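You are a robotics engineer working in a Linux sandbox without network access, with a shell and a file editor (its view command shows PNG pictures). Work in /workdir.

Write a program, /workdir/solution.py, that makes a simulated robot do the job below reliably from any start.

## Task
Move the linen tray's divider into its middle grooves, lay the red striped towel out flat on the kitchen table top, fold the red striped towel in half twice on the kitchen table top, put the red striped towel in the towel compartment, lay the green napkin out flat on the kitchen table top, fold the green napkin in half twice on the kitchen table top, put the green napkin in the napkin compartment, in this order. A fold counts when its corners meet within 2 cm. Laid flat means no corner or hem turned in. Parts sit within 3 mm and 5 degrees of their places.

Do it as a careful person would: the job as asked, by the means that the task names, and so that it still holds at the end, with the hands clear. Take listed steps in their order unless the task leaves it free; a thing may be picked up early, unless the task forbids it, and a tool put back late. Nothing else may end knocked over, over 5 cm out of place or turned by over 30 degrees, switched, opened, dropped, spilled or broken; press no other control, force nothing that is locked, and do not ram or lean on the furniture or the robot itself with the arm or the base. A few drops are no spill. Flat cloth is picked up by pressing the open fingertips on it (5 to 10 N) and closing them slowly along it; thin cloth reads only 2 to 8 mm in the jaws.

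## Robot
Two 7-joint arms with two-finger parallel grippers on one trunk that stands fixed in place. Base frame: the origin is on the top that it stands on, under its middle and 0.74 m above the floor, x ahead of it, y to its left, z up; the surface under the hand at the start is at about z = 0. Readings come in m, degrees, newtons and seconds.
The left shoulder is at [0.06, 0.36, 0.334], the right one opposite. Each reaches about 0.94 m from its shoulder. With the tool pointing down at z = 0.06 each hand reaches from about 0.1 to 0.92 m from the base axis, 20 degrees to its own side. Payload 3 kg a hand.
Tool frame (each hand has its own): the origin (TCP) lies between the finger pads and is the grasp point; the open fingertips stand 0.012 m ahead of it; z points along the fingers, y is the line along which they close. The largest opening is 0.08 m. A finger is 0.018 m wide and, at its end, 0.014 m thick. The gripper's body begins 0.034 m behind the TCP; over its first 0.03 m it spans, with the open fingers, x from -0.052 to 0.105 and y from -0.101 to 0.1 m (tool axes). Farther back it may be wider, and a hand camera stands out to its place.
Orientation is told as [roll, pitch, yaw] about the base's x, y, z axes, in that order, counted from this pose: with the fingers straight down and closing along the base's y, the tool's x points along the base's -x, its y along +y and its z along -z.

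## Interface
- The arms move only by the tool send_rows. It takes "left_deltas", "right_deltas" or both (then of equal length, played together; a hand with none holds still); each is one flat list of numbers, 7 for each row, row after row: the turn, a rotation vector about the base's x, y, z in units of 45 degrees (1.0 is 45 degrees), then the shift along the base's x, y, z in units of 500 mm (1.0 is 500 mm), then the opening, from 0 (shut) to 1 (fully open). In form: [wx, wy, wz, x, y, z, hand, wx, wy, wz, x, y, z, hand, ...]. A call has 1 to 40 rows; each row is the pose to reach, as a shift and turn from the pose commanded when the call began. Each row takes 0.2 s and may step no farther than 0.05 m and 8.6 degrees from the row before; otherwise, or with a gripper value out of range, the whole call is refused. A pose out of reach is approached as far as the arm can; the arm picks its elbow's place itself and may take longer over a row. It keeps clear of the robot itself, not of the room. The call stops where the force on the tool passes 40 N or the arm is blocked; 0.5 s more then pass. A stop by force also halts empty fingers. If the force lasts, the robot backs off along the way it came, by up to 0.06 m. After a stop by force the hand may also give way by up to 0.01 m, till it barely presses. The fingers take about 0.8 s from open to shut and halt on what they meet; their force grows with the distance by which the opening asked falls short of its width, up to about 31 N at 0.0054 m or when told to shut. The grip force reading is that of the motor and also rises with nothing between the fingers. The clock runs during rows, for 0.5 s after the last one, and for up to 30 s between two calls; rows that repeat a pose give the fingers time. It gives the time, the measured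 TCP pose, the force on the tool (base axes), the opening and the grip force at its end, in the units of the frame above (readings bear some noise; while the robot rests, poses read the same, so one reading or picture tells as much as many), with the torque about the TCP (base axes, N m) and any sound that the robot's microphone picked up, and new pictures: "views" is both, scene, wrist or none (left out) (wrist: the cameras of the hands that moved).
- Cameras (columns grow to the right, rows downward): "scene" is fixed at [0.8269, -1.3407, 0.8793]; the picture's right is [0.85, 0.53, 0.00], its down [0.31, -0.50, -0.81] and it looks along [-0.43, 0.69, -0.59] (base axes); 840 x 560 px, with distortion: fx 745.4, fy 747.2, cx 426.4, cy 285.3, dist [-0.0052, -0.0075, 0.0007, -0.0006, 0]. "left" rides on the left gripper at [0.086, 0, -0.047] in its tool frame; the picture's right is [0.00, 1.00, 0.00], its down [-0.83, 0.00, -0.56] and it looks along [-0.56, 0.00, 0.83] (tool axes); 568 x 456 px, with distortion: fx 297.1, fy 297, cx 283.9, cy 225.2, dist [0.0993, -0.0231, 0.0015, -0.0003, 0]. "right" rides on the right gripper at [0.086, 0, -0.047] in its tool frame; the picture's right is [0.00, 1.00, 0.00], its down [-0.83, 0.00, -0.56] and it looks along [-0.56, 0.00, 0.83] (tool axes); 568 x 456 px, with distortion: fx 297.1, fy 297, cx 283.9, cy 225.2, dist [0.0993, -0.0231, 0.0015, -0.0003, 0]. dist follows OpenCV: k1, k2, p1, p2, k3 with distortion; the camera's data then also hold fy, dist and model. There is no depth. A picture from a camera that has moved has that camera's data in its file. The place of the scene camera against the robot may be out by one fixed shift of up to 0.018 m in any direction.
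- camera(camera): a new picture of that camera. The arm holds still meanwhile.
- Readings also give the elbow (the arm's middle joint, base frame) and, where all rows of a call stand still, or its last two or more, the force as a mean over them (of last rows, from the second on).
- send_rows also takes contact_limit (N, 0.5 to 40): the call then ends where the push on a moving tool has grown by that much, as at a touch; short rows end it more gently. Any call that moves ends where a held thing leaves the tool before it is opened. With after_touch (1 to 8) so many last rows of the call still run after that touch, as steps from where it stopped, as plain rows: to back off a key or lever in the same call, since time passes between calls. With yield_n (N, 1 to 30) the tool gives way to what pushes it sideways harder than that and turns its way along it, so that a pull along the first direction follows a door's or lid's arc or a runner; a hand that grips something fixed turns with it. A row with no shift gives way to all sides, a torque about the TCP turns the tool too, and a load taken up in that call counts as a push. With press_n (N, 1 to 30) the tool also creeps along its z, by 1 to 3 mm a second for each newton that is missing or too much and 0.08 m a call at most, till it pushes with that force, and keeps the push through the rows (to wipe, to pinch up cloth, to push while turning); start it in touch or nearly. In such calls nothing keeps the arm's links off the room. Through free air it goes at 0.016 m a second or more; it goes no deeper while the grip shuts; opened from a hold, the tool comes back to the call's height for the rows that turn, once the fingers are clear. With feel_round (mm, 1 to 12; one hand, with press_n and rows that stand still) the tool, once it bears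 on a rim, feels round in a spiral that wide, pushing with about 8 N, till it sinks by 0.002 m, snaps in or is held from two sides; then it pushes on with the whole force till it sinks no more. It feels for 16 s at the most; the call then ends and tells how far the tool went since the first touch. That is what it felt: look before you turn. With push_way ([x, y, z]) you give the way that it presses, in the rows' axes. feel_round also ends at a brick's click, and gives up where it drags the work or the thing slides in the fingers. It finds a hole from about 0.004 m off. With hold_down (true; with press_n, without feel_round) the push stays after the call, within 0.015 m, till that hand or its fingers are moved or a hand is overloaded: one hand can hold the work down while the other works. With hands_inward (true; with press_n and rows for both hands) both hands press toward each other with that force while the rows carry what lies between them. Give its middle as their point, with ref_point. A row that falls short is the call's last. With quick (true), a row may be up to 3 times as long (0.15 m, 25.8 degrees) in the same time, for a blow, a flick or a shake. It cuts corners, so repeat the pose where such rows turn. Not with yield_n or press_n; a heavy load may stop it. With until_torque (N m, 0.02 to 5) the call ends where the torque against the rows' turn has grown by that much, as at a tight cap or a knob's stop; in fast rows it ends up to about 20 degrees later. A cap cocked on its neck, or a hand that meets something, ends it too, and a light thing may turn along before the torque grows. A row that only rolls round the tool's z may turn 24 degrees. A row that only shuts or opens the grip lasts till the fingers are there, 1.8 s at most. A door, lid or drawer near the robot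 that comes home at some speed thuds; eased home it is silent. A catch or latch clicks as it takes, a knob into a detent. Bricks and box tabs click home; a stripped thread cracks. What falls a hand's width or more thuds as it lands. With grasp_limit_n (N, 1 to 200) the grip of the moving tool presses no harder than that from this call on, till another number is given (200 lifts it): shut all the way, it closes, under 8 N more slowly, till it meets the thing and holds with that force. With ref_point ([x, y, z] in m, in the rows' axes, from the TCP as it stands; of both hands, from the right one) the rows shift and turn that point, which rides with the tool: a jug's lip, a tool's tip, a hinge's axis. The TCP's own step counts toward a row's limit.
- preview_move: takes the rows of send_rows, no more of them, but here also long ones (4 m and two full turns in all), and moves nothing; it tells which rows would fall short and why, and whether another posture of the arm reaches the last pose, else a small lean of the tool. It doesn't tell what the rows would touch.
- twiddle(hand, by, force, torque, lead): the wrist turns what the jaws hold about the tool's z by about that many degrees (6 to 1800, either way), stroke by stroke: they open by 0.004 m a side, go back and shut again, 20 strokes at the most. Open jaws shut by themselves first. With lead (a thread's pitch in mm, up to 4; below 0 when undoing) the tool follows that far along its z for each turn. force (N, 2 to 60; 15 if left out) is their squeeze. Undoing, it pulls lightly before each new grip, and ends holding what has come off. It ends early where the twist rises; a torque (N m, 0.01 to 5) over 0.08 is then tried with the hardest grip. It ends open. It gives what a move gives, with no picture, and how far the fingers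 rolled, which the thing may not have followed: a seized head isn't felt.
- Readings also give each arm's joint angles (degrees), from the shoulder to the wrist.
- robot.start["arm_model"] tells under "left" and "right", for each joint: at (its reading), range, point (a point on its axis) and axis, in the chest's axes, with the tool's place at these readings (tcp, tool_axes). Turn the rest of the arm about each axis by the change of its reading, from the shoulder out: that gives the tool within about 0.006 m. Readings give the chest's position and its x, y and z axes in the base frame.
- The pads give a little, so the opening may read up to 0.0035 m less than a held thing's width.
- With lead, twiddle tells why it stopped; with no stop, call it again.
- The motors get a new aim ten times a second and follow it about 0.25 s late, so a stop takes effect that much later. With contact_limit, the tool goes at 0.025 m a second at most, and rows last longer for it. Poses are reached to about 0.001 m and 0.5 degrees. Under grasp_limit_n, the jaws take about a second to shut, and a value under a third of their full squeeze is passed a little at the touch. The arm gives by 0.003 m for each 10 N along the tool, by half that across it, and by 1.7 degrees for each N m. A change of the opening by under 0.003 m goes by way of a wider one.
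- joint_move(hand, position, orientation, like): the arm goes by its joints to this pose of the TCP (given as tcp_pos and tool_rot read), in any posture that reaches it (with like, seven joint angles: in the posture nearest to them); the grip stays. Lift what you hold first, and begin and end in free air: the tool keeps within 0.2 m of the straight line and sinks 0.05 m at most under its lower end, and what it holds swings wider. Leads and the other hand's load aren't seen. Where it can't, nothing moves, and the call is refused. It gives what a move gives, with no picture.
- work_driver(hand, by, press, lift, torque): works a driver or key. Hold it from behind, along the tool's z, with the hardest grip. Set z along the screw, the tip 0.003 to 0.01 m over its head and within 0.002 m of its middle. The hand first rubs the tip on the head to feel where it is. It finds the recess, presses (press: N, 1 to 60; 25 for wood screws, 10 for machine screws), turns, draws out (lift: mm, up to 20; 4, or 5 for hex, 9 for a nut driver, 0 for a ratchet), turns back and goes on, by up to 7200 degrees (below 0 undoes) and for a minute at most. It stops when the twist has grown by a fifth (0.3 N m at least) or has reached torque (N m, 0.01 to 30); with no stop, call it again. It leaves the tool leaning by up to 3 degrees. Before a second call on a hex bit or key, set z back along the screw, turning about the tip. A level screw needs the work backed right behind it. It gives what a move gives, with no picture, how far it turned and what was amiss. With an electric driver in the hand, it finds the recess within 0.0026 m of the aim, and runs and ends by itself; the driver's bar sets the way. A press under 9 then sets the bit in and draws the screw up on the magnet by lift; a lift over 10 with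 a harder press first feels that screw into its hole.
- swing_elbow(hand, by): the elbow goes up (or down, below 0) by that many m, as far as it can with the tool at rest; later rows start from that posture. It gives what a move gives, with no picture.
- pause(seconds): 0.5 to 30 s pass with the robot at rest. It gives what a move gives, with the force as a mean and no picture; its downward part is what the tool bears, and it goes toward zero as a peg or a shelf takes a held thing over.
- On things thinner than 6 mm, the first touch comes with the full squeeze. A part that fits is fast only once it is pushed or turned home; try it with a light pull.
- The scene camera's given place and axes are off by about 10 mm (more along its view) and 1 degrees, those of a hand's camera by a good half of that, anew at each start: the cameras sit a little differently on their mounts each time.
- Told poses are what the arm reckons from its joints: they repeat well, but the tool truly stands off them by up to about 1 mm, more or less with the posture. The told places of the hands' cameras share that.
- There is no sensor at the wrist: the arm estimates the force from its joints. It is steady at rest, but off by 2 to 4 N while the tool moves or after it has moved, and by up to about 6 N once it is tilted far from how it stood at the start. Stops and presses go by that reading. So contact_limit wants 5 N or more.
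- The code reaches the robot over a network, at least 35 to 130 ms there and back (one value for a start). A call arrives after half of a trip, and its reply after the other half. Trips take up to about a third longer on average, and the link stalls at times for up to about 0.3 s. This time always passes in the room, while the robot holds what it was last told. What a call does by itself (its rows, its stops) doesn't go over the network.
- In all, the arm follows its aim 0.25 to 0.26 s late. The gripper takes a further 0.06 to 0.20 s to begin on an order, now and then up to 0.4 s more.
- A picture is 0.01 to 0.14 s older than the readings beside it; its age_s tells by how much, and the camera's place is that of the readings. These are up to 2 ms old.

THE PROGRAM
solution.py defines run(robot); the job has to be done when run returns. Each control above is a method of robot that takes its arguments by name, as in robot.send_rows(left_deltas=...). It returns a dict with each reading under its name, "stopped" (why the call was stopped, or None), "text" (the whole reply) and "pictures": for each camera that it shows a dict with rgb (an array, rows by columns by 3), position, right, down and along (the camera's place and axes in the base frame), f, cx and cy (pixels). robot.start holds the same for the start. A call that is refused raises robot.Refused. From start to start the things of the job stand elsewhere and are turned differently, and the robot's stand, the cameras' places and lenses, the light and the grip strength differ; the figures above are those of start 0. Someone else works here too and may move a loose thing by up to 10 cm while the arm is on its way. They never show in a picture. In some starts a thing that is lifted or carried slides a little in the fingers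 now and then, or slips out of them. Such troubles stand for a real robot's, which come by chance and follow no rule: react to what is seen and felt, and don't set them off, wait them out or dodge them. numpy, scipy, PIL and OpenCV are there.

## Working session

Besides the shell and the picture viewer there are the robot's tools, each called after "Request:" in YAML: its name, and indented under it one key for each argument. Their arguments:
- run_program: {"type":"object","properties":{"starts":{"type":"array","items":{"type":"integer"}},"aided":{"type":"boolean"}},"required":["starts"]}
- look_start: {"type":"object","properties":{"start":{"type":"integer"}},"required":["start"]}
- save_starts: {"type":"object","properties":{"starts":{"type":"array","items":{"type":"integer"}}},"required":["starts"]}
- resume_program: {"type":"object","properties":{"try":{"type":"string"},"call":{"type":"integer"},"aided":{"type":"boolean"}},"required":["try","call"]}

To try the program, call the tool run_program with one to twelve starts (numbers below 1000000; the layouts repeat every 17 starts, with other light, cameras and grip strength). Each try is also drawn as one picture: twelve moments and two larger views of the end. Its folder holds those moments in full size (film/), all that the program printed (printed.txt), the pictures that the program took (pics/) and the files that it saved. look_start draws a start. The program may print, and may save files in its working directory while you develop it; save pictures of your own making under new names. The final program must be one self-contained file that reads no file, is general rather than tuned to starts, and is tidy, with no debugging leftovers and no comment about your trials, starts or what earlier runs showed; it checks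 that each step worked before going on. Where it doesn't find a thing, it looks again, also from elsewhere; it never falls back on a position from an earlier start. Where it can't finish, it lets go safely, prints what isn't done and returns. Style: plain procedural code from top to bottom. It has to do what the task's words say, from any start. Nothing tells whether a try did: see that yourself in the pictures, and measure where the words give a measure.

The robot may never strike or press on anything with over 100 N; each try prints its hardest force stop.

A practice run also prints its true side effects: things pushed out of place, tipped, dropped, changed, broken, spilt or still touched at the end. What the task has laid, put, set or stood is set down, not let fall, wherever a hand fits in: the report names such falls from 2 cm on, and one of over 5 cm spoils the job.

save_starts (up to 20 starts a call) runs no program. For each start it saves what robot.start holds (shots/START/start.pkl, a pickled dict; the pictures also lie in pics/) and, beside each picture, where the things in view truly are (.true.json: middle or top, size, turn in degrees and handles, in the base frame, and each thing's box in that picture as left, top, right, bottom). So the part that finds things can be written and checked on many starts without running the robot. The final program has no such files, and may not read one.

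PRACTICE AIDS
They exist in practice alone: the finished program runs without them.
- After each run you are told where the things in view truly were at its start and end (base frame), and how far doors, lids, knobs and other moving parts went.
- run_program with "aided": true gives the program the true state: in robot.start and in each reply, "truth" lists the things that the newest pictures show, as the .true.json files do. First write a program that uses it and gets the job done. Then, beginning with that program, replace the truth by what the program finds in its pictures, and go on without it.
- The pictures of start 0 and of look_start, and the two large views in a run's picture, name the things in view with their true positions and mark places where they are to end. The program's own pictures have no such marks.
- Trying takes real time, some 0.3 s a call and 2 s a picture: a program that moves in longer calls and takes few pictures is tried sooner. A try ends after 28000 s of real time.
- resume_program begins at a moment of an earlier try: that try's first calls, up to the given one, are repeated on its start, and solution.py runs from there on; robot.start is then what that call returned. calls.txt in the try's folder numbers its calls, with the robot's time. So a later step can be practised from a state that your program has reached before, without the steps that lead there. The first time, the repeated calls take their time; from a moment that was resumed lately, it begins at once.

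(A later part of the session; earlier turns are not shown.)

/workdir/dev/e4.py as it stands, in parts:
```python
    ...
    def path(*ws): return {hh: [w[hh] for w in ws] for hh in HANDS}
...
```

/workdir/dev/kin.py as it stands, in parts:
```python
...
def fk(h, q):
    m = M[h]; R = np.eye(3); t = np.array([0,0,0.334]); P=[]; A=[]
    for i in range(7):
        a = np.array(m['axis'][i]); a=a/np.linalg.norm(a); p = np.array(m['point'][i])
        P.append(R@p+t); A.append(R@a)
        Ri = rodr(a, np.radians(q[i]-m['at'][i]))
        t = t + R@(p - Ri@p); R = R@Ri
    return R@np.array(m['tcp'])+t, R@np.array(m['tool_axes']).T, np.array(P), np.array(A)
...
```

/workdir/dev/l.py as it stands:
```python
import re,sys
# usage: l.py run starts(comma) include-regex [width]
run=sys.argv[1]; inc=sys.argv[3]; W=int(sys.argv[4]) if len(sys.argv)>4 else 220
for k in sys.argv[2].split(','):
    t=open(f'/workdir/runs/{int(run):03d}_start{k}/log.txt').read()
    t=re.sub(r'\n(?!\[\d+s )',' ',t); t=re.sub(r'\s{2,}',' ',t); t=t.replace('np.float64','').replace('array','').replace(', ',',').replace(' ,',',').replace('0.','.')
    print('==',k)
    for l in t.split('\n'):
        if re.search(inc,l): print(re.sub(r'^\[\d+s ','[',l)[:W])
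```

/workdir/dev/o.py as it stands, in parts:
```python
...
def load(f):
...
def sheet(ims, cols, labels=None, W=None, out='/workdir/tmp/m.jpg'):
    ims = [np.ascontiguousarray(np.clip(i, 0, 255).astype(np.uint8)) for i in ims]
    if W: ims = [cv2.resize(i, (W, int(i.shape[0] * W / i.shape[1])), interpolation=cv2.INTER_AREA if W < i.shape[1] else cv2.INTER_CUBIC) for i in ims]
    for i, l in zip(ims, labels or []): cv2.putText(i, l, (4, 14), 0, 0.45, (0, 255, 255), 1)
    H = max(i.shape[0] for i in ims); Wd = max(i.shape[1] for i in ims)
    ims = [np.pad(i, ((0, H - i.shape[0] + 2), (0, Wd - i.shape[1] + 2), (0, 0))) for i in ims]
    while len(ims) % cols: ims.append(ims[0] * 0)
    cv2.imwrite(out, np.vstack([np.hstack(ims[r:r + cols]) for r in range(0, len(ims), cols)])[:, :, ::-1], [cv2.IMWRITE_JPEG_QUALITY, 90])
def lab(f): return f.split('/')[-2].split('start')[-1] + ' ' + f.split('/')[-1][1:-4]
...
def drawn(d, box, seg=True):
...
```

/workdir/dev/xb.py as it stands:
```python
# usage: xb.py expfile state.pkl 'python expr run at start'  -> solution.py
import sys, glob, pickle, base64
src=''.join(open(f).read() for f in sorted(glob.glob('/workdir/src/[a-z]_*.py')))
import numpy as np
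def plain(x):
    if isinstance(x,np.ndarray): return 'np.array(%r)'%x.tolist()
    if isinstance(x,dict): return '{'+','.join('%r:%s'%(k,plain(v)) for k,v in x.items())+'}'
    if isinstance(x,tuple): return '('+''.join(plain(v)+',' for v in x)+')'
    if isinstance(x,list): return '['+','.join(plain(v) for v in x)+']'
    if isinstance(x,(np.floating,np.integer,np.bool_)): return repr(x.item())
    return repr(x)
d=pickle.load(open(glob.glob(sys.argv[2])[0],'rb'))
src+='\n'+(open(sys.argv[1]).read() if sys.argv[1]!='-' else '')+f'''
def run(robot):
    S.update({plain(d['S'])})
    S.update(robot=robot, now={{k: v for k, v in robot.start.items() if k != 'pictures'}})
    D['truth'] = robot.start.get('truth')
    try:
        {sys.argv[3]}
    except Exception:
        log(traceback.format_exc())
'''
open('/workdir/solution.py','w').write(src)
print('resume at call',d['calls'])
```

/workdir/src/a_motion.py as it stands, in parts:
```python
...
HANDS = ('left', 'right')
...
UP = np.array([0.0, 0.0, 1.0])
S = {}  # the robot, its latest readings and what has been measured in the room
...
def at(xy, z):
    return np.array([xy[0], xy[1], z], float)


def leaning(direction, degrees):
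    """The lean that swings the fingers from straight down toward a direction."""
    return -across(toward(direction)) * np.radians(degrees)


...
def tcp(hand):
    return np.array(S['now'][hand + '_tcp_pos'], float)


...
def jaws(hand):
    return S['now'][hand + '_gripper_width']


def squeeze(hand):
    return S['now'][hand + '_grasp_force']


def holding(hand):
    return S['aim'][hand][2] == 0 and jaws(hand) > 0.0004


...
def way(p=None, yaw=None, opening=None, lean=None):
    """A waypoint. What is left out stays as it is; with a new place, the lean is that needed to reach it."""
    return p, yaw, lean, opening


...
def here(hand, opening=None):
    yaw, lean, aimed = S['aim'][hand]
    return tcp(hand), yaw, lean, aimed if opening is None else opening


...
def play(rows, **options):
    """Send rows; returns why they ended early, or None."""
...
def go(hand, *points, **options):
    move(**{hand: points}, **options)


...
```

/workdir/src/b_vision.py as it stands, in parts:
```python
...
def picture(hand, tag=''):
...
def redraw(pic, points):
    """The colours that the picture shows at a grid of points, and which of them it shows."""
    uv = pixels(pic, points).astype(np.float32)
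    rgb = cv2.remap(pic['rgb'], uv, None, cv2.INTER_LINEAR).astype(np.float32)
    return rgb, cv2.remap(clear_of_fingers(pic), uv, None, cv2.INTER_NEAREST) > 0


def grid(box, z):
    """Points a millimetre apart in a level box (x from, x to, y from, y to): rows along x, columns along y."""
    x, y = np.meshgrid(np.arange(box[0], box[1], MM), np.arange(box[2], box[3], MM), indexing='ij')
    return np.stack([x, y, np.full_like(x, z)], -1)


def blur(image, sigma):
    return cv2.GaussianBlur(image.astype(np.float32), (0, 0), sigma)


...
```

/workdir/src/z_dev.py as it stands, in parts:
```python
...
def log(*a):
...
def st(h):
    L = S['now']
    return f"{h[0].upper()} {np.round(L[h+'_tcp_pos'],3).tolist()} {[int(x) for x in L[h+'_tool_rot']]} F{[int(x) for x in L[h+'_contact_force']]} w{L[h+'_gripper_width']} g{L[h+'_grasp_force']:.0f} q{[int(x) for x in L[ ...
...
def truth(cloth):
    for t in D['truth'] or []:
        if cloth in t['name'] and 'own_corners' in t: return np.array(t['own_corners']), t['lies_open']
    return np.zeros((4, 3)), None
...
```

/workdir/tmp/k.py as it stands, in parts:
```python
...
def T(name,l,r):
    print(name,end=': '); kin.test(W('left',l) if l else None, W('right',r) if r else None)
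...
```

View /workdir/tmp/m.jpg

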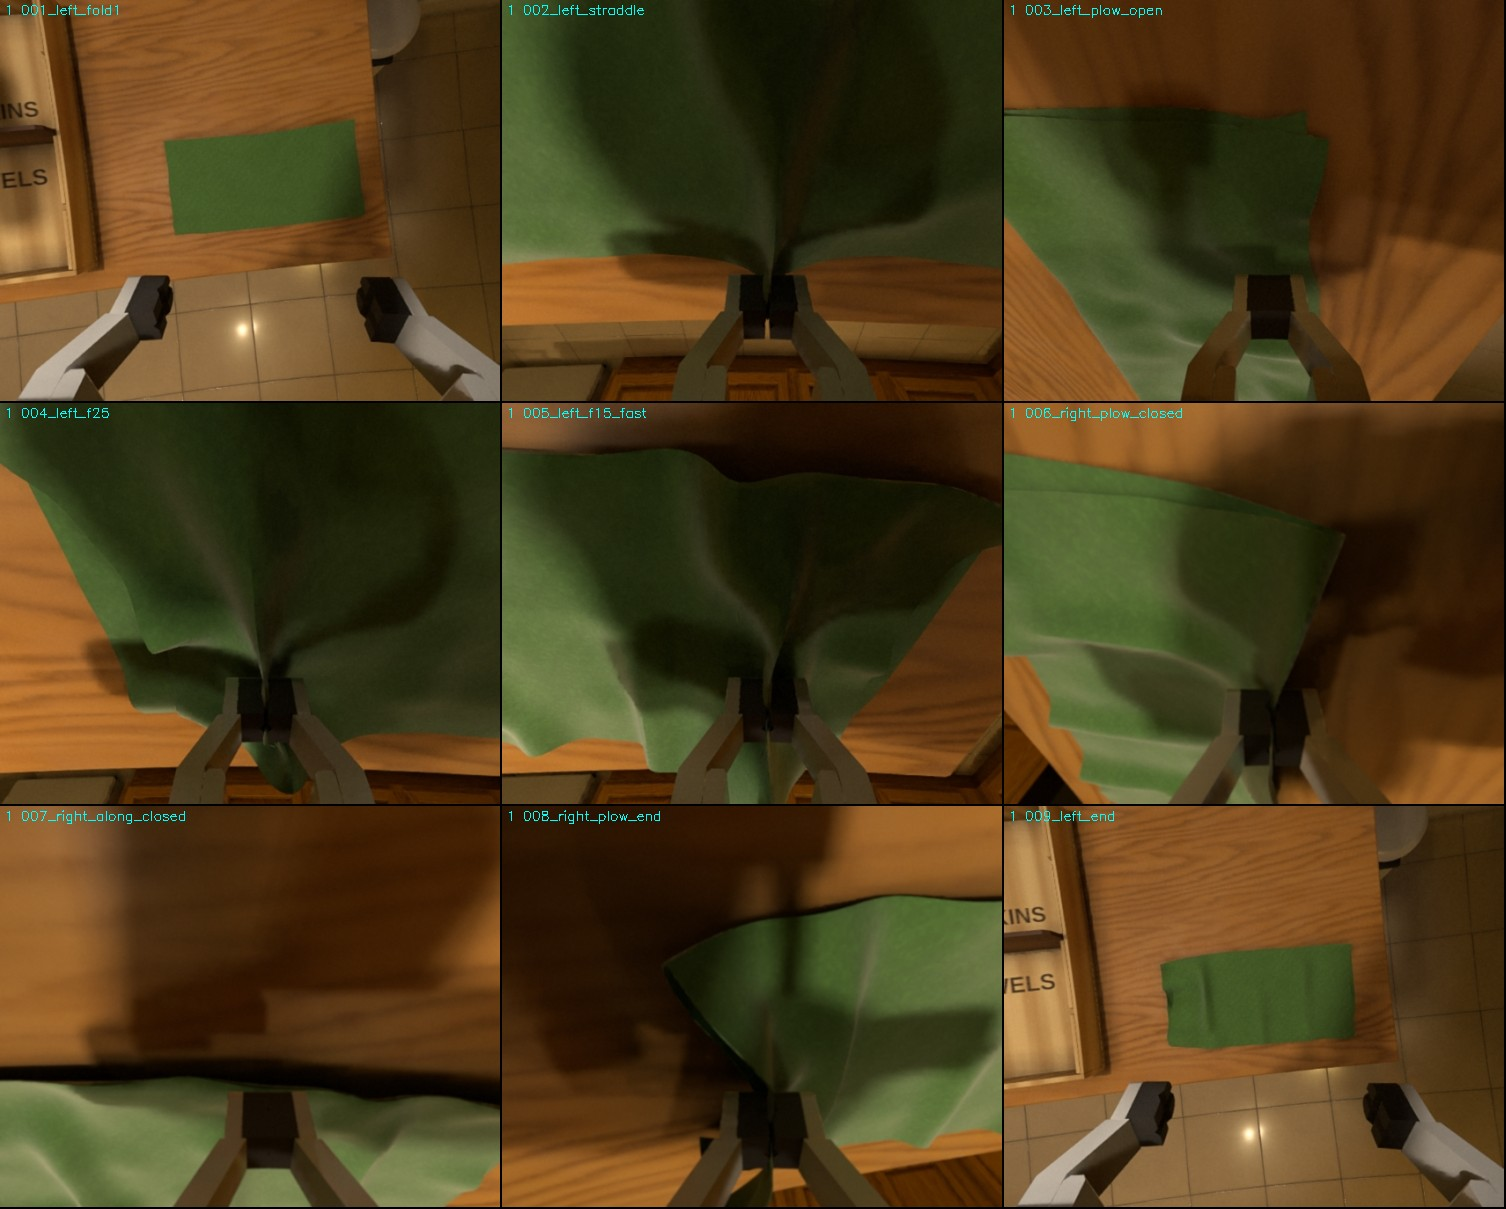

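```bash
cd /workdir && sed -n '116,130p' runs/008_start1/calls.txt; python3 - <<'EOF'
import sys; sys.path.insert(0,'/workdir/dev')
from o import *
for f in ['runs/007_start1/s001*','runs/007_start1/s006*']:
    d=load(glob.glob(f)[0]); print([ (d['now'][h+'_tcp_pos'],d['now'][h+'_contact_force']) for h in HANDS])
ims=[load(glob.glob(f)[0])['pic']['rgb'].astype(float) for f in ['runs/008_start1/s005*','runs/008_start1/s006*','runs/006_start1/s041*']]
ims=[255*(i/255)**0.6 for i in ims]
d=load(glob.glob('runs/008_start1/s009*')[0]); g=redraw(d['pic'],grid((0.36,0.6,0.12,0.5),0.004))[0][...,1]
g=np.clip((blur(g,1)-blur(g,12))*9+128,0,255); ims.append(np.dstack([g]*3))
sheet(ims,2,None,760)
EOF
```

```text
116 205.7 s swing_elbow
117 205.9 s camera
118 211.0 s send_rows
119 212.1 s send_rows
120 228.9 s send_rows
121 229.8 s send_rows
122 233.2 s send_rows
123 236.6 s send_rows
124 238.2 s send_rows
125 240.2 s send_rows
126 242.9 s send_rows
127 246.3 s send_rows
128 246.5 s camera
129 249.6 s send_rows
130 251.0 s send_rows
[([0.4234, 0.4713, 0.0136], [-0.1, 0.5, 3.3]), ([0.4237, 0.1931, 0.0146], [1.0, -1.3, 8.4])]
[([0.4525, 0.3328, 0.0139], [-0.3, 0.0, 5.4]), ([0.4798, -0.4806, 0.3003], [0.9, -1.6, 1.7])]
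```

View /workdir/tmp/m.jpg

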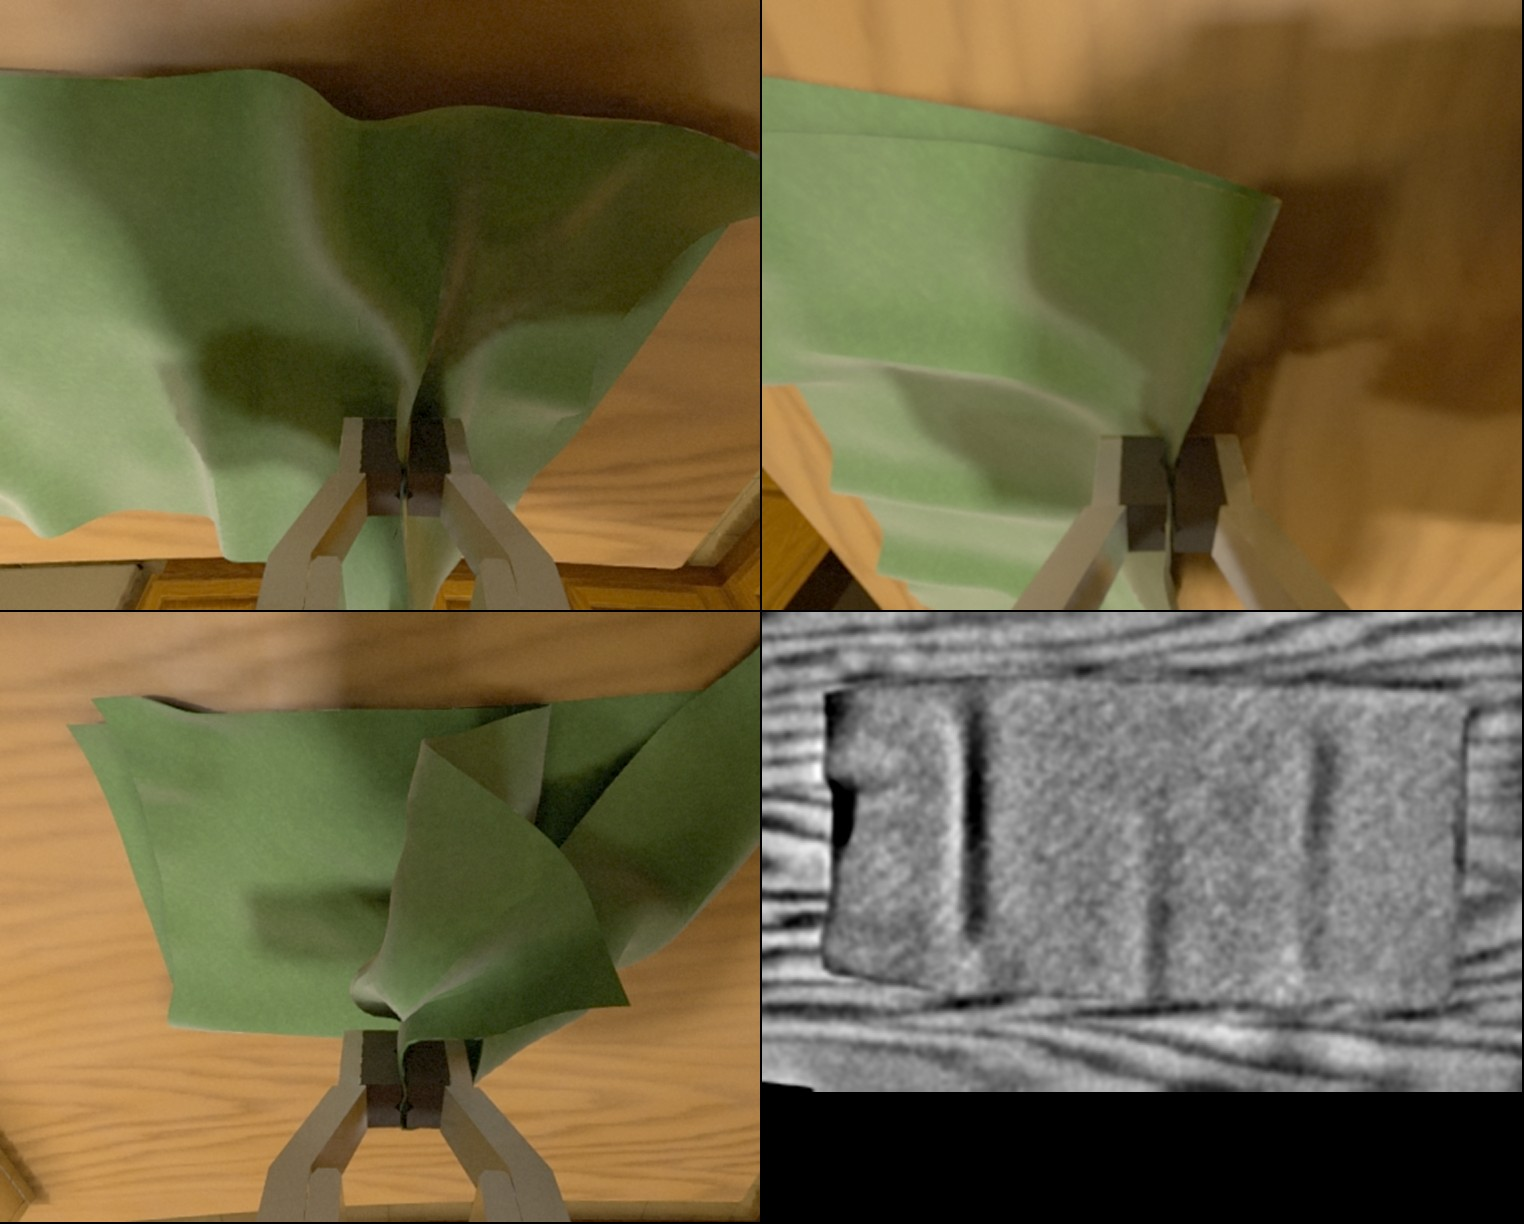

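```bash
cd /workdir && cat >> dev/x1.py <<'EOF'
def trial2(tag, h, p, yaw, opening, force, n=5, wob=0.0, limit=None, lift=0.05):
    z0 = np.zeros(2)
    go(h, way(at(tcp(h), max(0.05, tcp(h)[2]))), way(at(p, 0.05), yaw, opening, z0))
    go(h, way(at(p, 0.018), lean=z0), step=0.015)
    picture(h, 'pre'); before = truth('napkin')[0]
    P = tcp(h); t0 = S['now']['clock']
    rows = [(P, yaw, z0, opening)] * 4 + [(P + [wob * s, 0, 0], yaw, z0, opening * (1 - s)) for s in list(np.linspace(0, 1, n + 1)[1:]) + [1]]
    play({h: rows}, press_n=force, **({'grasp_limit_n': limit} if limit else {})); log('  pressed', S['now']['clock'] - t0, tcp(h), st(h))
    play({h: [here(h, 0)]}, grasp_limit_n=200)
    if holding(h) and squeeze(h) < 15: play({h: [here(h, jaws(h) + 0.003), here(h, 0), here(h, 0)]})
    P = tcp(h)
    go(h, way(P + lift * UP, lean=z0), step=0.015)
    picture(h, tag); log('TRIAL', tag, jaws(h), squeeze(h), np.round((truth('napkin')[0] - before) * 1000).astype(int).tolist())
    go(h, way(at(P, 0.014), lean=z0), step=0.015)
    play({h: [(at(P, 0.0125) + [0.001 * s, 0, 0], yaw, z0, (opening + 0.01) * s) for s in (0.25, 0.5, 0.75, 1, 1)]})
def layers2():
    xo = 0.533
    go('left', way((xo, 0.33, 0.15), -170))
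    trial2('slow8', 'left', (xo - 0.02, 0.332), -175, 0.05, 8, n=20, wob=0.004)
    trial2('f8_o30', 'left', (xo - 0.02, 0.252), -175, 0.03, 8, n=6, wob=0.002)
    trial2('f10_o80', 'left', (xo - 0.02, 0.412), -175, 0.08, 10, n=10, wob=0.003)
    trial2('f20_o50', 'left', (xo - 0.02, 0.332), -175, 0.05, 20, n=8, wob=0.002)
    trial2('f4_o50', 'left', (xo - 0.02, 0.292), -175, 0.05, 4, n=8, wob=0.002)
    trial2('f10_fast', 'left', (xo - 0.02, 0.372), -175, 0.05, 10, n=1)
    trial2('f10_in5', 'left', (xo - 0.05, 0.332), -175, 0.06, 10, n=8, wob=0.002)
EOF
python3 dev/xb.py dev/x1.py 'runs/008_start1/s001*' 'layers2()'
```

```text
resume at call 11
```

Request:
resume_program:
  try: "008_start1"
  call: 128
  aided: true

```text
start 1: the program ran to its end; ended at 351 s after 65 calls; force stops 0; side effects: green napkin is still touched; picture: runs/009_start1/film.png
truly, at the start (base frame, m): tray divider middle [0.243, -0.097, 0.045], turned 90.0 degrees; red striped towel middle [0.225, -0.643, 0.02], its own corners [[0.232, -0.697, 0.001], [0.302, -0.623, 0.001], [0.263, -0.549, 0.004], [0.102, -0.661, 0.001]], 26% lying open; towel compartment top [0.457, -0.097, 0.006], turned 90.0 degrees; green napkin middle [0.451, -0.733, 0.02], its own corners [[0.429, -0.718, 0.001], [0.467, -0.613, 0.001], [0.404, -0.693, 0.011], [0.468, -0.877, 0.001]], 18% lying open; napkin compartment top [0.249, -0.097, 0.006], turned 90.0 degrees; linen tray middle [0.353, -0.097, 0.028], turned 90.0 degrees
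truly, at the end (base frame, m): tray divider middle [0.353, -0.096, 0.045], turned 90.0 degrees; red striped towel middle [0.225, -0.643, 0.02], its own corners [[0.232, -0.697, 0.001], [0.302, -0.623, 0.001], [0.263, -0.549, 0.004], [0.102, -0.661, 0.001]], 26% lying open; kitchen table top top [0.198, -0.182, 0.0], turned 90.0 degrees; towel compartment top [0.457, -0.097, 0.006], turned 90.0 degrees; green napkin middle [0.504, 0.346, 0.005], its own corners [[0.597, 0.208, 0.001], [0.584, 0.255, 0.001], [0.589, 0.458, 0.001], [0.604, 0.441, 0.001]], 42% lying open; napkin compartment top [0.249, -0.097, 0.006], turned 90.0 degrees; linen tray middle [0.353, -0.097, 0.028], turned 90.0 degrees
```

```bash
cd /workdir; python3 dev/l.py 9 1 'both|RECT|TRIAL|pressed|!!|Trace' 170; python3 dev/o.py raw 4 380 $(ls runs/009_start1/s*.pkl | grep -v _pre)
```

```text
== 1
[26.2 c5] pressed 6.2 [.5174,.3324,.0141] L [.517,.332,.014] [0,0,-174] F[-1,0,7] w.0018 g41 q[5,26,-1,142,3,11,-173]
[262.4 c8] TRIAL slow8 .0018 41.2 [[28,35,0],[8,9,0],[8,-8,0],[32,-41,0]]
[271.7 c14] pressed 3.2 [.5158,.2526,.0138] L [.516,.253,.014] [0,0,-174] F[0,2,8] w.0 g31 q[14,27,-1,140,1,12,-162]
[273.9 c17] TRIAL f8_o30 .0 31.8 [[0,-7,0],[-1,-5,0],[0,0,0],[1,1,0]]
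[285.2 c23] pressed 4.6 [.5173,.4123,.0142] L [.517,.412,.014] [0,0,-175] F[-2,0,10] w.0028 g26 q[-6,26,0,142,1,10,-182]
[287.4 c26] TRIAL f10_o80 .0028 25.8 [[13,31,0],[13,31,0],[30,-62,0],[-1,-58,2]]
[298.1 c32] pressed 4.8 [.5183,.3305,.0141] L [.518,.33,.014] [0,0,-175] F[0,-3,18] w.0041 g41 q[3,26,0,142,0,10,-171]
[30.5 c35] TRIAL f20_o50 .0041 41.3 [[7,44,0],[6,46,0],[0,-16,0],[6,-29,0]]
[31.7 c41] pressed 4.0 [.515,.2924,.0143] L [.515,.292,.014] [0,0,-174] F[-1,0,3] w.0023 g36 q[8,26,0,142,-1,11,-165]
[312.9 c44] TRIAL f4_o50 .0023 35.5 [[-9,16,42],[4,-2,0],[0,1,0],[0,1,0]]
[323.5 c50] pressed 3.6 [.5154,.3726,.0146] L [.515,.373,.015] [0,0,-175] F[0,-1,10] w.0041 g41 q[-2,25,0,143,-2,10,-175]
[325.8 c53] TRIAL f10_fast .0041 41.3 [[5,27,0],[3,20,0],[9,-15,0],[7,-41,0]]
[341.9 c59] pressed 9.8 [.486,.3319,.0142] L [.486,.332,.014] [0,0,-174] F[-2,1,9] w.0076 g7 q[1,23,1,148,-3,7,-168]
[346.6 c63] TRIAL f10_in5 .0028 41.1 [[-21,4,1],[-15,12,0],[3,-18,0],[2,-14,0]] 
```

View /workdir/tmp/m.jpg

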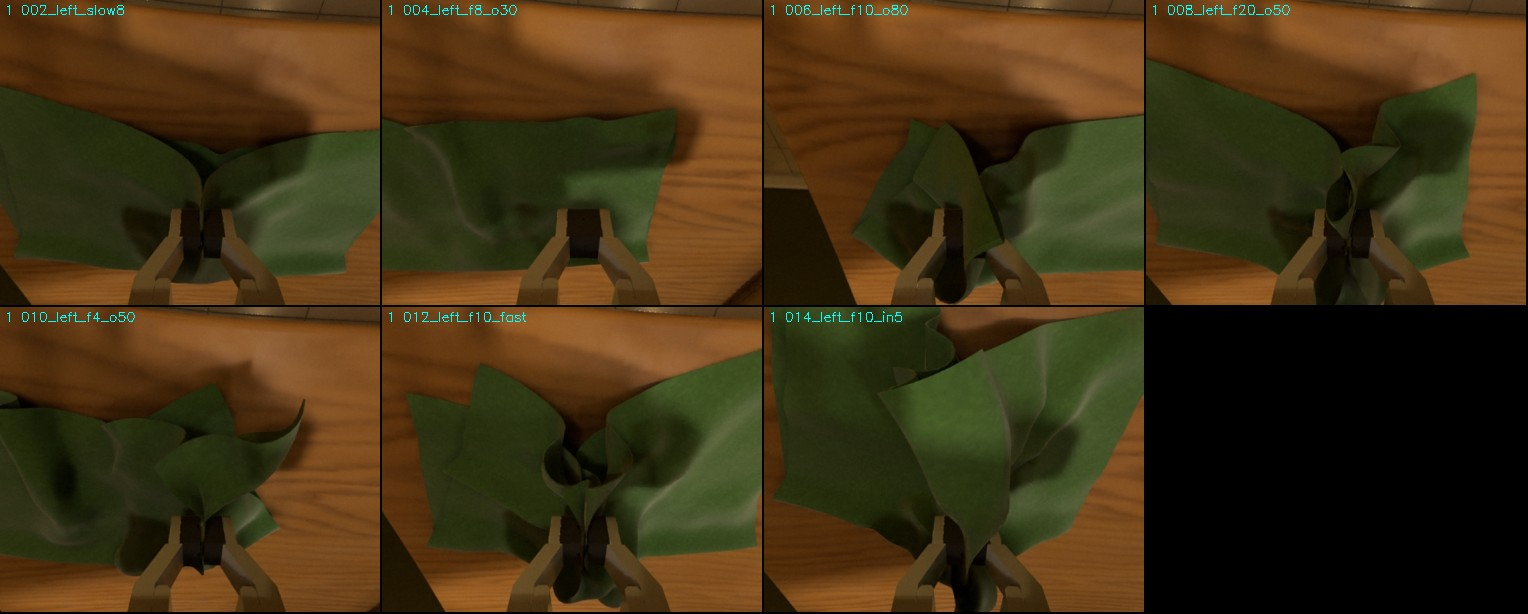

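```bash
cd /workdir && cat tmp/k.py | head -20; python3 - <<'EOF'
import sys; sys.path.insert(0,'/workdir/dev')
import kin, numpy as np
def sig(h,q):
    p,R,P,A=kin.fk(h,q)
    J=np.r_[np.cross(A,p-P).T,A.T]
    G=np.linalg.pinv(J.T)
    return np.round(np.linalg.svd(J)[1][-1],3), np.round(np.linalg.norm(G[:3],2),1), np.round(np.linalg.norm(G[2]),1), np.round(np.hypot(p[0]-0.06,abs(p[1])-0.36 if (h=='left')==(p[1]>0) else abs(p[1])+0.36),3)
for tag,h,q in [('stop','right',[-51,18,0,165,5,-4,-1]),('stop','right',[-48,12,0,171,15,8,-1]),('stop','right',[-95,18,11,163,62,-3,-44]),('stop','left',[-20,18,4,164,23,-2,-41]),('stop','left',[6,16,7,167,44,-1,-208]),('stop','right',[-92,18,6,164,35,-2,-62]),
 ('ok','right',[-75,20,-5,156,36,3,-36]),('ok','right',[-56,21,-4,152,16,6,-19]),('ok','left',[-5,21,-5,155,27,4,-127]),('ok','left',[8,21,-2,153,9,4,-3]),('ok','left',[5,26,-1,142,3,11,-173]),('ok','right',[24,69,43,74,-50,56,-28])]:
    print(tag,sig(h,q))
EOF
grep -l "40 N" runs/006_start*/calls.txt runs/006_start*/printed.txt; sed -n '29,33p' runs/006_start2/calls.txt
```

```text
import sys; sys.path.insert(0,'dev')
import kin, o
from o import *
def W(h,w):
    p,yaw,lean,_=w
    p=np.array(p,float)
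    return p, tool_axes(yaw, least_lean(h,p,yaw) if lean is None else lean)
def T(name,l,r):
    print(name,end=': '); kin.test(W('left',l) if l else None, W('right',r) if r else None)
ax=np.array([0.46,0.22])
if __name__=='__main__':
  for z in (0.64,0.8):
    R=way(at(ax,z),60)
    T('rough',viewpoint(at(ax-0.42*toward(-80),0.45),-80,62),R)
    for d in (-65,-130): T(f'view{d}',viewpoint(at(ax-0.27*toward(d),0.36),d,66),R)
  for off in [(0,0),(0.07,0),(-0.07,0),(0,0.07),(0,-0.07)]:
    for d in (-60,-80):
        T(f'grasp {off} {d}', way(at(ax+off,0.27),d,None,leaning(d,85)), way(at(ax,0.7),60))
        T(f'  pre', way(at(ax+off-0.1*toward(d),0.22),d,None,leaning(d,85)), None)
  T('tray',viewpoint((0.353,-0.05,0.40),-90,5),viewpoint((0.3,-0.62,0.38),-45,0))
stop (np.float64(0.147), np.float64(5.9), np.float64(5.9), np.float64(0.33))
stop (np.float64(0.098), np.float64(9.1), np.float64(8.8), np.float64(0.254))
stop (np.float64(0.036), np.float64(25.4), np.float64(20.9), np.float64(0.304))
stop (np.float64(0.099), np.float64(8.5), np.float64(7.6), np.float64(0.327))
stop (np.float64(0.051), np.float64(17.6), np.float64(14.9), np.float64(0.289))
stop (np.float64(0.073), np.float64(12.0), np.float64(10.2), np.float64(0.32))
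ok (np.float64(0.082), np.float64(10.9), np.float64(9.8), np.float64(0.376))
ok (np.float64(0.142), np.float64(5.9), np.float64(5.6), np.float64(0.409))
ok (np.float64(0.105), np.float64(8.3), np.float64(7.7), np.float64(0.382))
ok (np.float64(0.16), np.float64(5.2), np.float64(5.0), np.float64(0.407))
ok (np.float64(0.225), np.float64(4.3), np.float64(3.9), np.float64(0.465))
ok (np.float64(0.12), np.float64(8.2), np.float64(2.7), np.float64(0.731))
29 39.8 s send_rows
30 40.8 s send_rows
31 42.3 s send_rows
32 43.5 s send_rows
33 44.9 s send_rows
```

```bash
cd /workdir && python3 - <<'EOF'
import sys; sys.path.insert(0,'/workdir/tmp')
from k import *
Z=(0,0)
for y in (0.26,0.31,0.36):
    T(f'f1 pinch y{y}', way((0.57,y,0.014),-180,None,Z), way((0.31,y,0.014),0,None,Z))
    T(f'f1 pinch y{y} Lyaw0', way((0.57,y,0.014),0,None,Z), way((0.31,y,0.014),0,None,Z))
    T(f'f1 pinch y{y} swapped', way((0.36,y+0.04,0.014),0,None,Z), way((0.57,y-0.04,0.014),0))
for y,z in ((0.3,0.08),(0.25,0.12),(0.2,0.18),(0.15,0.24),(0.3,0.24)):
    T(f'f1 {y} {z}', way((0.57,y,z),-180,None,Z), way((0.31,y,z),0,None,Z))
    T(f'f1 {y} {z} lean', way((0.57,y,z),-180,None,Z), way((0.31,y,z),0,None,leaning(90,30)))
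for s in (0.12,0.13,0.18):
  for l in (0,10):
    T(f'f2 s{s} lean{l}', way((0.44,0.17+s,0.014),-90,None,leaning(-90,l)), way((0.44,0.17,0.014),90,None,leaning(90,l)))
    T(f'   high', way((0.44,0.17+s,0.19),-90,None,leaning(-90,l)), way((0.44,0.17,0.19),90,None,leaning(90,l)))
for x,s,y in ((0.53,0.18,-0.097),(0.37,0.18,-0.097),(0.33,0.12,-0.06),(0.19,0.12,-0.06),(0.2,0.12,-0.097)):
  for z in (0.03,0.2):
    T(f'tray {x} {s} {y} {z}', way((x,y+s/2,z),-90), way((x,y-s/2,z),90))
EOF
```

```text
f1 pinch y0.26: L err 0 q [  11.   31.    0.  131.    0.   18. -169.] back -0.02 R err 0 q [68. 48.  0. 96.  0. 36. 68.] back -0.06 (np.float64(0.046), 'fore', 'l7')
f1 pinch y0.26 Lyaw0: L err 0 q [ 11.  31.   0. 131.   0.  18.  11.] back -0.02 R err 0 q [68. 48.  0. 96.  0. 36. 68.] back -0.06 (np.float64(0.046), 'fore', 'l7')
f1 pinch y0.26 swapped: L err 0 q [ 11.  17.   0. 168.   0.  -6.  11.] back -0.02 R err 0 q [49. 65.  0. 65. -0. 47. 49.] back -0.05 (np.float64(0.064), 'l7', 'wr')
f1 pinch y0.31: L err 0 q [   6.   31.    0.  132.    0.   17. -174.] back -0.01 R err 0 q [70. 55.  0. 82.  0. 43. 70.] back -0.06 (np.float64(0.044), 'fore', 'l7')
f1 pinch y0.31 Lyaw0: L err 0 q [  6.  31.   0. 132.   0.  17.   6.] back -0.01 R err 0 q [70. 55.  0. 82.  0. 43. 70.] back -0.06 (np.float64(0.044), 'fore', 'l7')
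f1 pinch y0.31 swapped: L err 0 q [  2.  17.   0. 169.   0.  -6.   2.] back -0.01 R err 0 q [51. 68.  0. 63. -0. 33. 51.] back -0.05 (np.float64(0.064), 'hand', 'cam')
f1 pinch y0.36: L err 0 q [  -0.   30.    0.  133.    0.   17. -180.] back -0.01 R err 0 q [71. 65. -0. 63.  0. 52. 71.] back -0.06 (np.float64(0.044), 'fore', 'l7')
f1 pinch y0.36 Lyaw0: L err 0 q [ -0.  30.   0. 133.   0.  17.  -0.] back -0.01 R err 0 q [71. 65. -0. 63.  0. 52. 71.] back -0.06 (np.float64(0.044), 'fore', 'l7')
f1 pinch y0.36 swapped: L err 0 q [ -8.  17.   0. 169.   0.  -6.  -8.] back -0.01 R err 10 q [ 61.  88. -19.  27.  -1.  52.  63.] back -0.06 (np.float64(0.043), 'hand', 'wr')
f1 0.3 0.08: L err 0 q [   7.   21.    0.  134.    0.   25. -173.] back -0.01 R err 0 q [69. 46.  0. 88.  0. 46. 69.] back -0.06 (np.float64(0.029), 'fore', 'l7')
f1 0.3 0.08 lean: L err 0 q [   7.   21.    0.  134.    0.   25. -173.] back -0.01 R err 0 q [ 50.  44.  20. 109.   3.   2.  59.] back -0.05 (np.float64(0.083), 'wr', 'l7')
f1 0.25 0.12: L err 0 q [  12.   16.   -0.  133.    0.   31. -168.] back -0.02 R err 0 q [ 68.  34.   0. 102.   0.  44.  68.] back -0.06 (np.float64(0.022), 'fore', 'l7')
f1 0.25 0.12 lean: L err 0 q [  12.   16.   -0.  133.    0.   31. -168.] back -0.02 R err 0 q [ 41.  34.  26. 121.   4.   1.  56.] back -0.04 (np.float64(0.083), 'wr', 'l7')
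f1 0.2 0.18: L err 0 q [  17.   10.   -0.  130.    0.   40. -163.] back -0.02 R err 0 q [ 66.  22.   0. 113.   0.  46.  66.] back -0.06 (np.float64(0.012), 'fore', 'l7')
f1 0.2 0.18 lean: L err 0 q [  17.   10.   -0.  130.    0.   40. -163.] back -0.02 R err 0 q [ 35.  20.  33. 131.  24.   6.  40.] back -0.04 (np.float64(0.084), 'wr', 'l7')
f1 0.15 0.24: L err 0 q [  22.    7.   -0.  124.    0.   49. -158.] back -0.03 R err 0 q [ 64.  10.  -0. 121.   0.  50.  64.] back -0.06 (np.float64(0.01), 'fore', 'l7')
f1 0.15 0.24 lean: L err 0 q [  22.    7.   -0.  124.    0.   49. -158.] back -0.03 R err 0 q [ 61.   4.   5. 137.  45.  17.  25.] back -0.06 (np.float64(0.086), 'wr', 'l7')
f1 0.3 0.24: L err 0 q [   7.    1.   -0.  132.    0.   47. -173.] back -0.01 R err 0 q [69. 33. -0. 85.  0. 62. 69.] back -0.06 (np.float64(-0.024), 'fore', 'l7')
f1 0.3 0.24 lean: L err 0 q [   7.    1.   -0.  132.    0.   47. -173.] back -0.01 R err 0 q [ 57.  24.  13. 111.  18.  19.  52.] back -0.06 (np.float64(0.079), 'fore', 'l7')
f2 s0.12 lean0: L err 0 q [ 10.  21.   0. 155.   0.   4. -80.] back -0.02 R err 0 q [ 54.  46.   0. 101.   0.  33. -36.] back -0.05 (np.float64(0.01), 'cam', 'cam')
   high: L err 0 q [ 10. -13.   0. 158.   0.  36. -80.] back -0.07 R err 0 q [ 54.  27.   0. 103.   0.  50. -36.] back -0.05 (np.float64(0.01), 'cam', 'cam')
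f2 s0.12 lean10: L err 0 q [-20.  24.  25. 156.   3.   2. -90.] back -0.03 R err 0 q [ 48.  44.   6. 107.   5.  21. -43.] back -0.05 (np.float64(0.032), 'cam', 'cam')
   high: L err 0 q [ 13. -14.  -5. 158.  15.  35. -94.] back -0.07 R err 0 q [ 50.  24.   3. 110.   8.  38. -42.] back -0.05 (np.float64(0.032), 'cam', 'cam')
f2 s0.13 lean0: L err 0 q [  9.  21.   0. 155.   0.   4. -81.] back -0.01 R err 0 q [ 54.  46.   0. 101.   0.  33. -36.] back -0.05 (np.float64(0.02), 'cam', 'cam')
   high: L err 0 q [  9. -14.   0. 158.   0.  36. -81.] back -0.07 R err 0 q [ 54.  27.   0. 103.   0.  50. -36.] back -0.05 (np.float64(0.02), 'cam', 'cam')
f2 s0.13 lean10: L err 0 q [-22.  24.  25. 156.   3.   2. -92.] back -0.03 R err 0 q [ 48.  44.   6. 107.   5.  21. -43.] back -0.05 (np.float64(0.042), 'cam', 'cam')
   high: L err 0 q [ 12. -14.  -5. 158.  15.  35. -96.] back -0.07 R err 0 q [ 50.  24.   3. 110.   8.  38. -42.] back -0.05 (np.float64(0.042), 'cam', 'cam')
f2 s0.18 lean0: L err 0 q [  2.  21.   0. 156.   0.   3. -88.] back -0.01 R err 0 q [ 54.  46.   0. 101.   0.  33. -36.] back -0.05 (np.float64(0.062), 'wr', 'l7')
   high: L err 0 q [  2. -14.   0. 159.   0.  36. -88.] back -0.08 R err 0 q [ 54.  27.   0. 103.   0.  50. -36.] back -0.05 (np.float64(0.062), 'wr', 'l7')
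f2 s0.18 lean10: L err 0 q [ -28.   23.   25.  156.    6.    4. -102.] back -0.03 R err 0 q [ 48.  44.   6. 107.   5.  21. -43.] back -0.05 (np.float64(0.092), 'cam', 'cam')
   high: L err 0 q [   4.  -14.   -5.  158.   15.   37. -103.] back -0.08 R err 0 q [ 50.  24.   3. 110.   8.  38. -42.] back -0.05 (np.float64(0.092), 'cam', 'cam')
tray 0.53 0.18 -0.097 0.03: L err 0 q [ 38.  37.   0. 115.   0.  28. -52.] back -0.04 R err 0 q [ 20.  27.   0. 135.   0.  18. -70.] back -0.03 (np.float64(0.07), 'cam', 'cam')
tray 0.53 0.18 -0.097 0.2: L err 0 q [ 38.  17.   0. 116.   0.  47. -52.] back -0.04 R err 0 q [ 20.   3.   0. 136.   0.  41. -70.] back -0.03 (np.float64(0.07), 'cam', 'cam')
tray 0.37 0.18 -0.097 0.03: L err 0 q [ 50.  25.   0. 139.   0.  16. -40.] back -0.05 R err 0 q [ 29.  16.   0. 161.   0.   3. -61.] back -0.03 (np.float64(0.07), 'cam', 'cam')
tray 0.37 0.18 -0.097 0.2: L err 0 q [ 50.   0.   0. 140.   0.  40. -40.] back -0.05 R err 0 q [ 29. -21.  -0. 163.   0.  38. -61.] back -0.10 (np.float64(0.07), 'cam', 'cam')
tray 0.33 0.12 -0.06 0.03: L err 0 q [ 53.  23.   0. 145.   0.  13. -37.] back -0.05 R err 0 q [ 42.  16.   0. 160.   0.   4. -48.] back -0.04 (np.float64(0.01), 'cam', 'cam')
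tray 0.33 0.12 -0.06 0.2: L err 0 q [ 53.  -4.   0. 146.   0.  39. -37.] back -0.05 R err 0 q [ 42. -19.  -0. 162.   0.  38. -48.] back -0.08 (np.float64(0.01), 'cam', 'cam')
tray 0.19 0.12 -0.06 0.03: L err 0 q [ 70.  17.  -0. 157.   0.   6. -20.] back -0.06 R err 0 q [ 43.  12.  20. 174.  14.  -4. -41.] back -0.05 (np.float64(0.011), 'cam', 'cam')
tray 0.19 0.12 -0.06 0.2: L err 0 q [ 70. -16.   0. 158.   0.  38. -20.] back -0.06 R err 0 q [ 61. -23.   0. 161.   0.  64. -29.] back -0.08 (np.float64(-0.034), 'l7', 'l7')
tray 0.2 0.12 -0.097 0.03: L err 0 q [ 71.  20.   0. 150.   0.  10. -19.] back -0.06 R err 0 q [ 29.  11.  34. 174.  44.  -0. -72.] back -0.03 (np.float64(0.011), 'cam', 'cam')
tray 0.2 0.12 -0.097 0.2: L err 0 q [ 71.  -9.   0. 151.   0.  38. -19.] back -0.06 R err 0 q [ 55. -24.   0. 162.   0.  70. -35.] back -0.08 (np.float64(-0.024), 'l7', 'l7')
```

```bash
cd /workdir && python3 - <<'EOF'
import sys; sys.path.insert(0,'/workdir/dev')
from o import *
g=lambda k: sorted(glob.glob(f'/workdir/runs/006_start{k}/s*diag.pkl'))
fs=g(8)+[g(10)[4]]+[g(3)[0],g(3)[-1]]+[g(7)[-1]]+g(9)[:2]
sheet([drawn(load(f),(0.12,0.65,0.03,0.7),True) for f in fs],4,[lab(f) for f in fs],390)
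EOF
```

```text
(no output)
```

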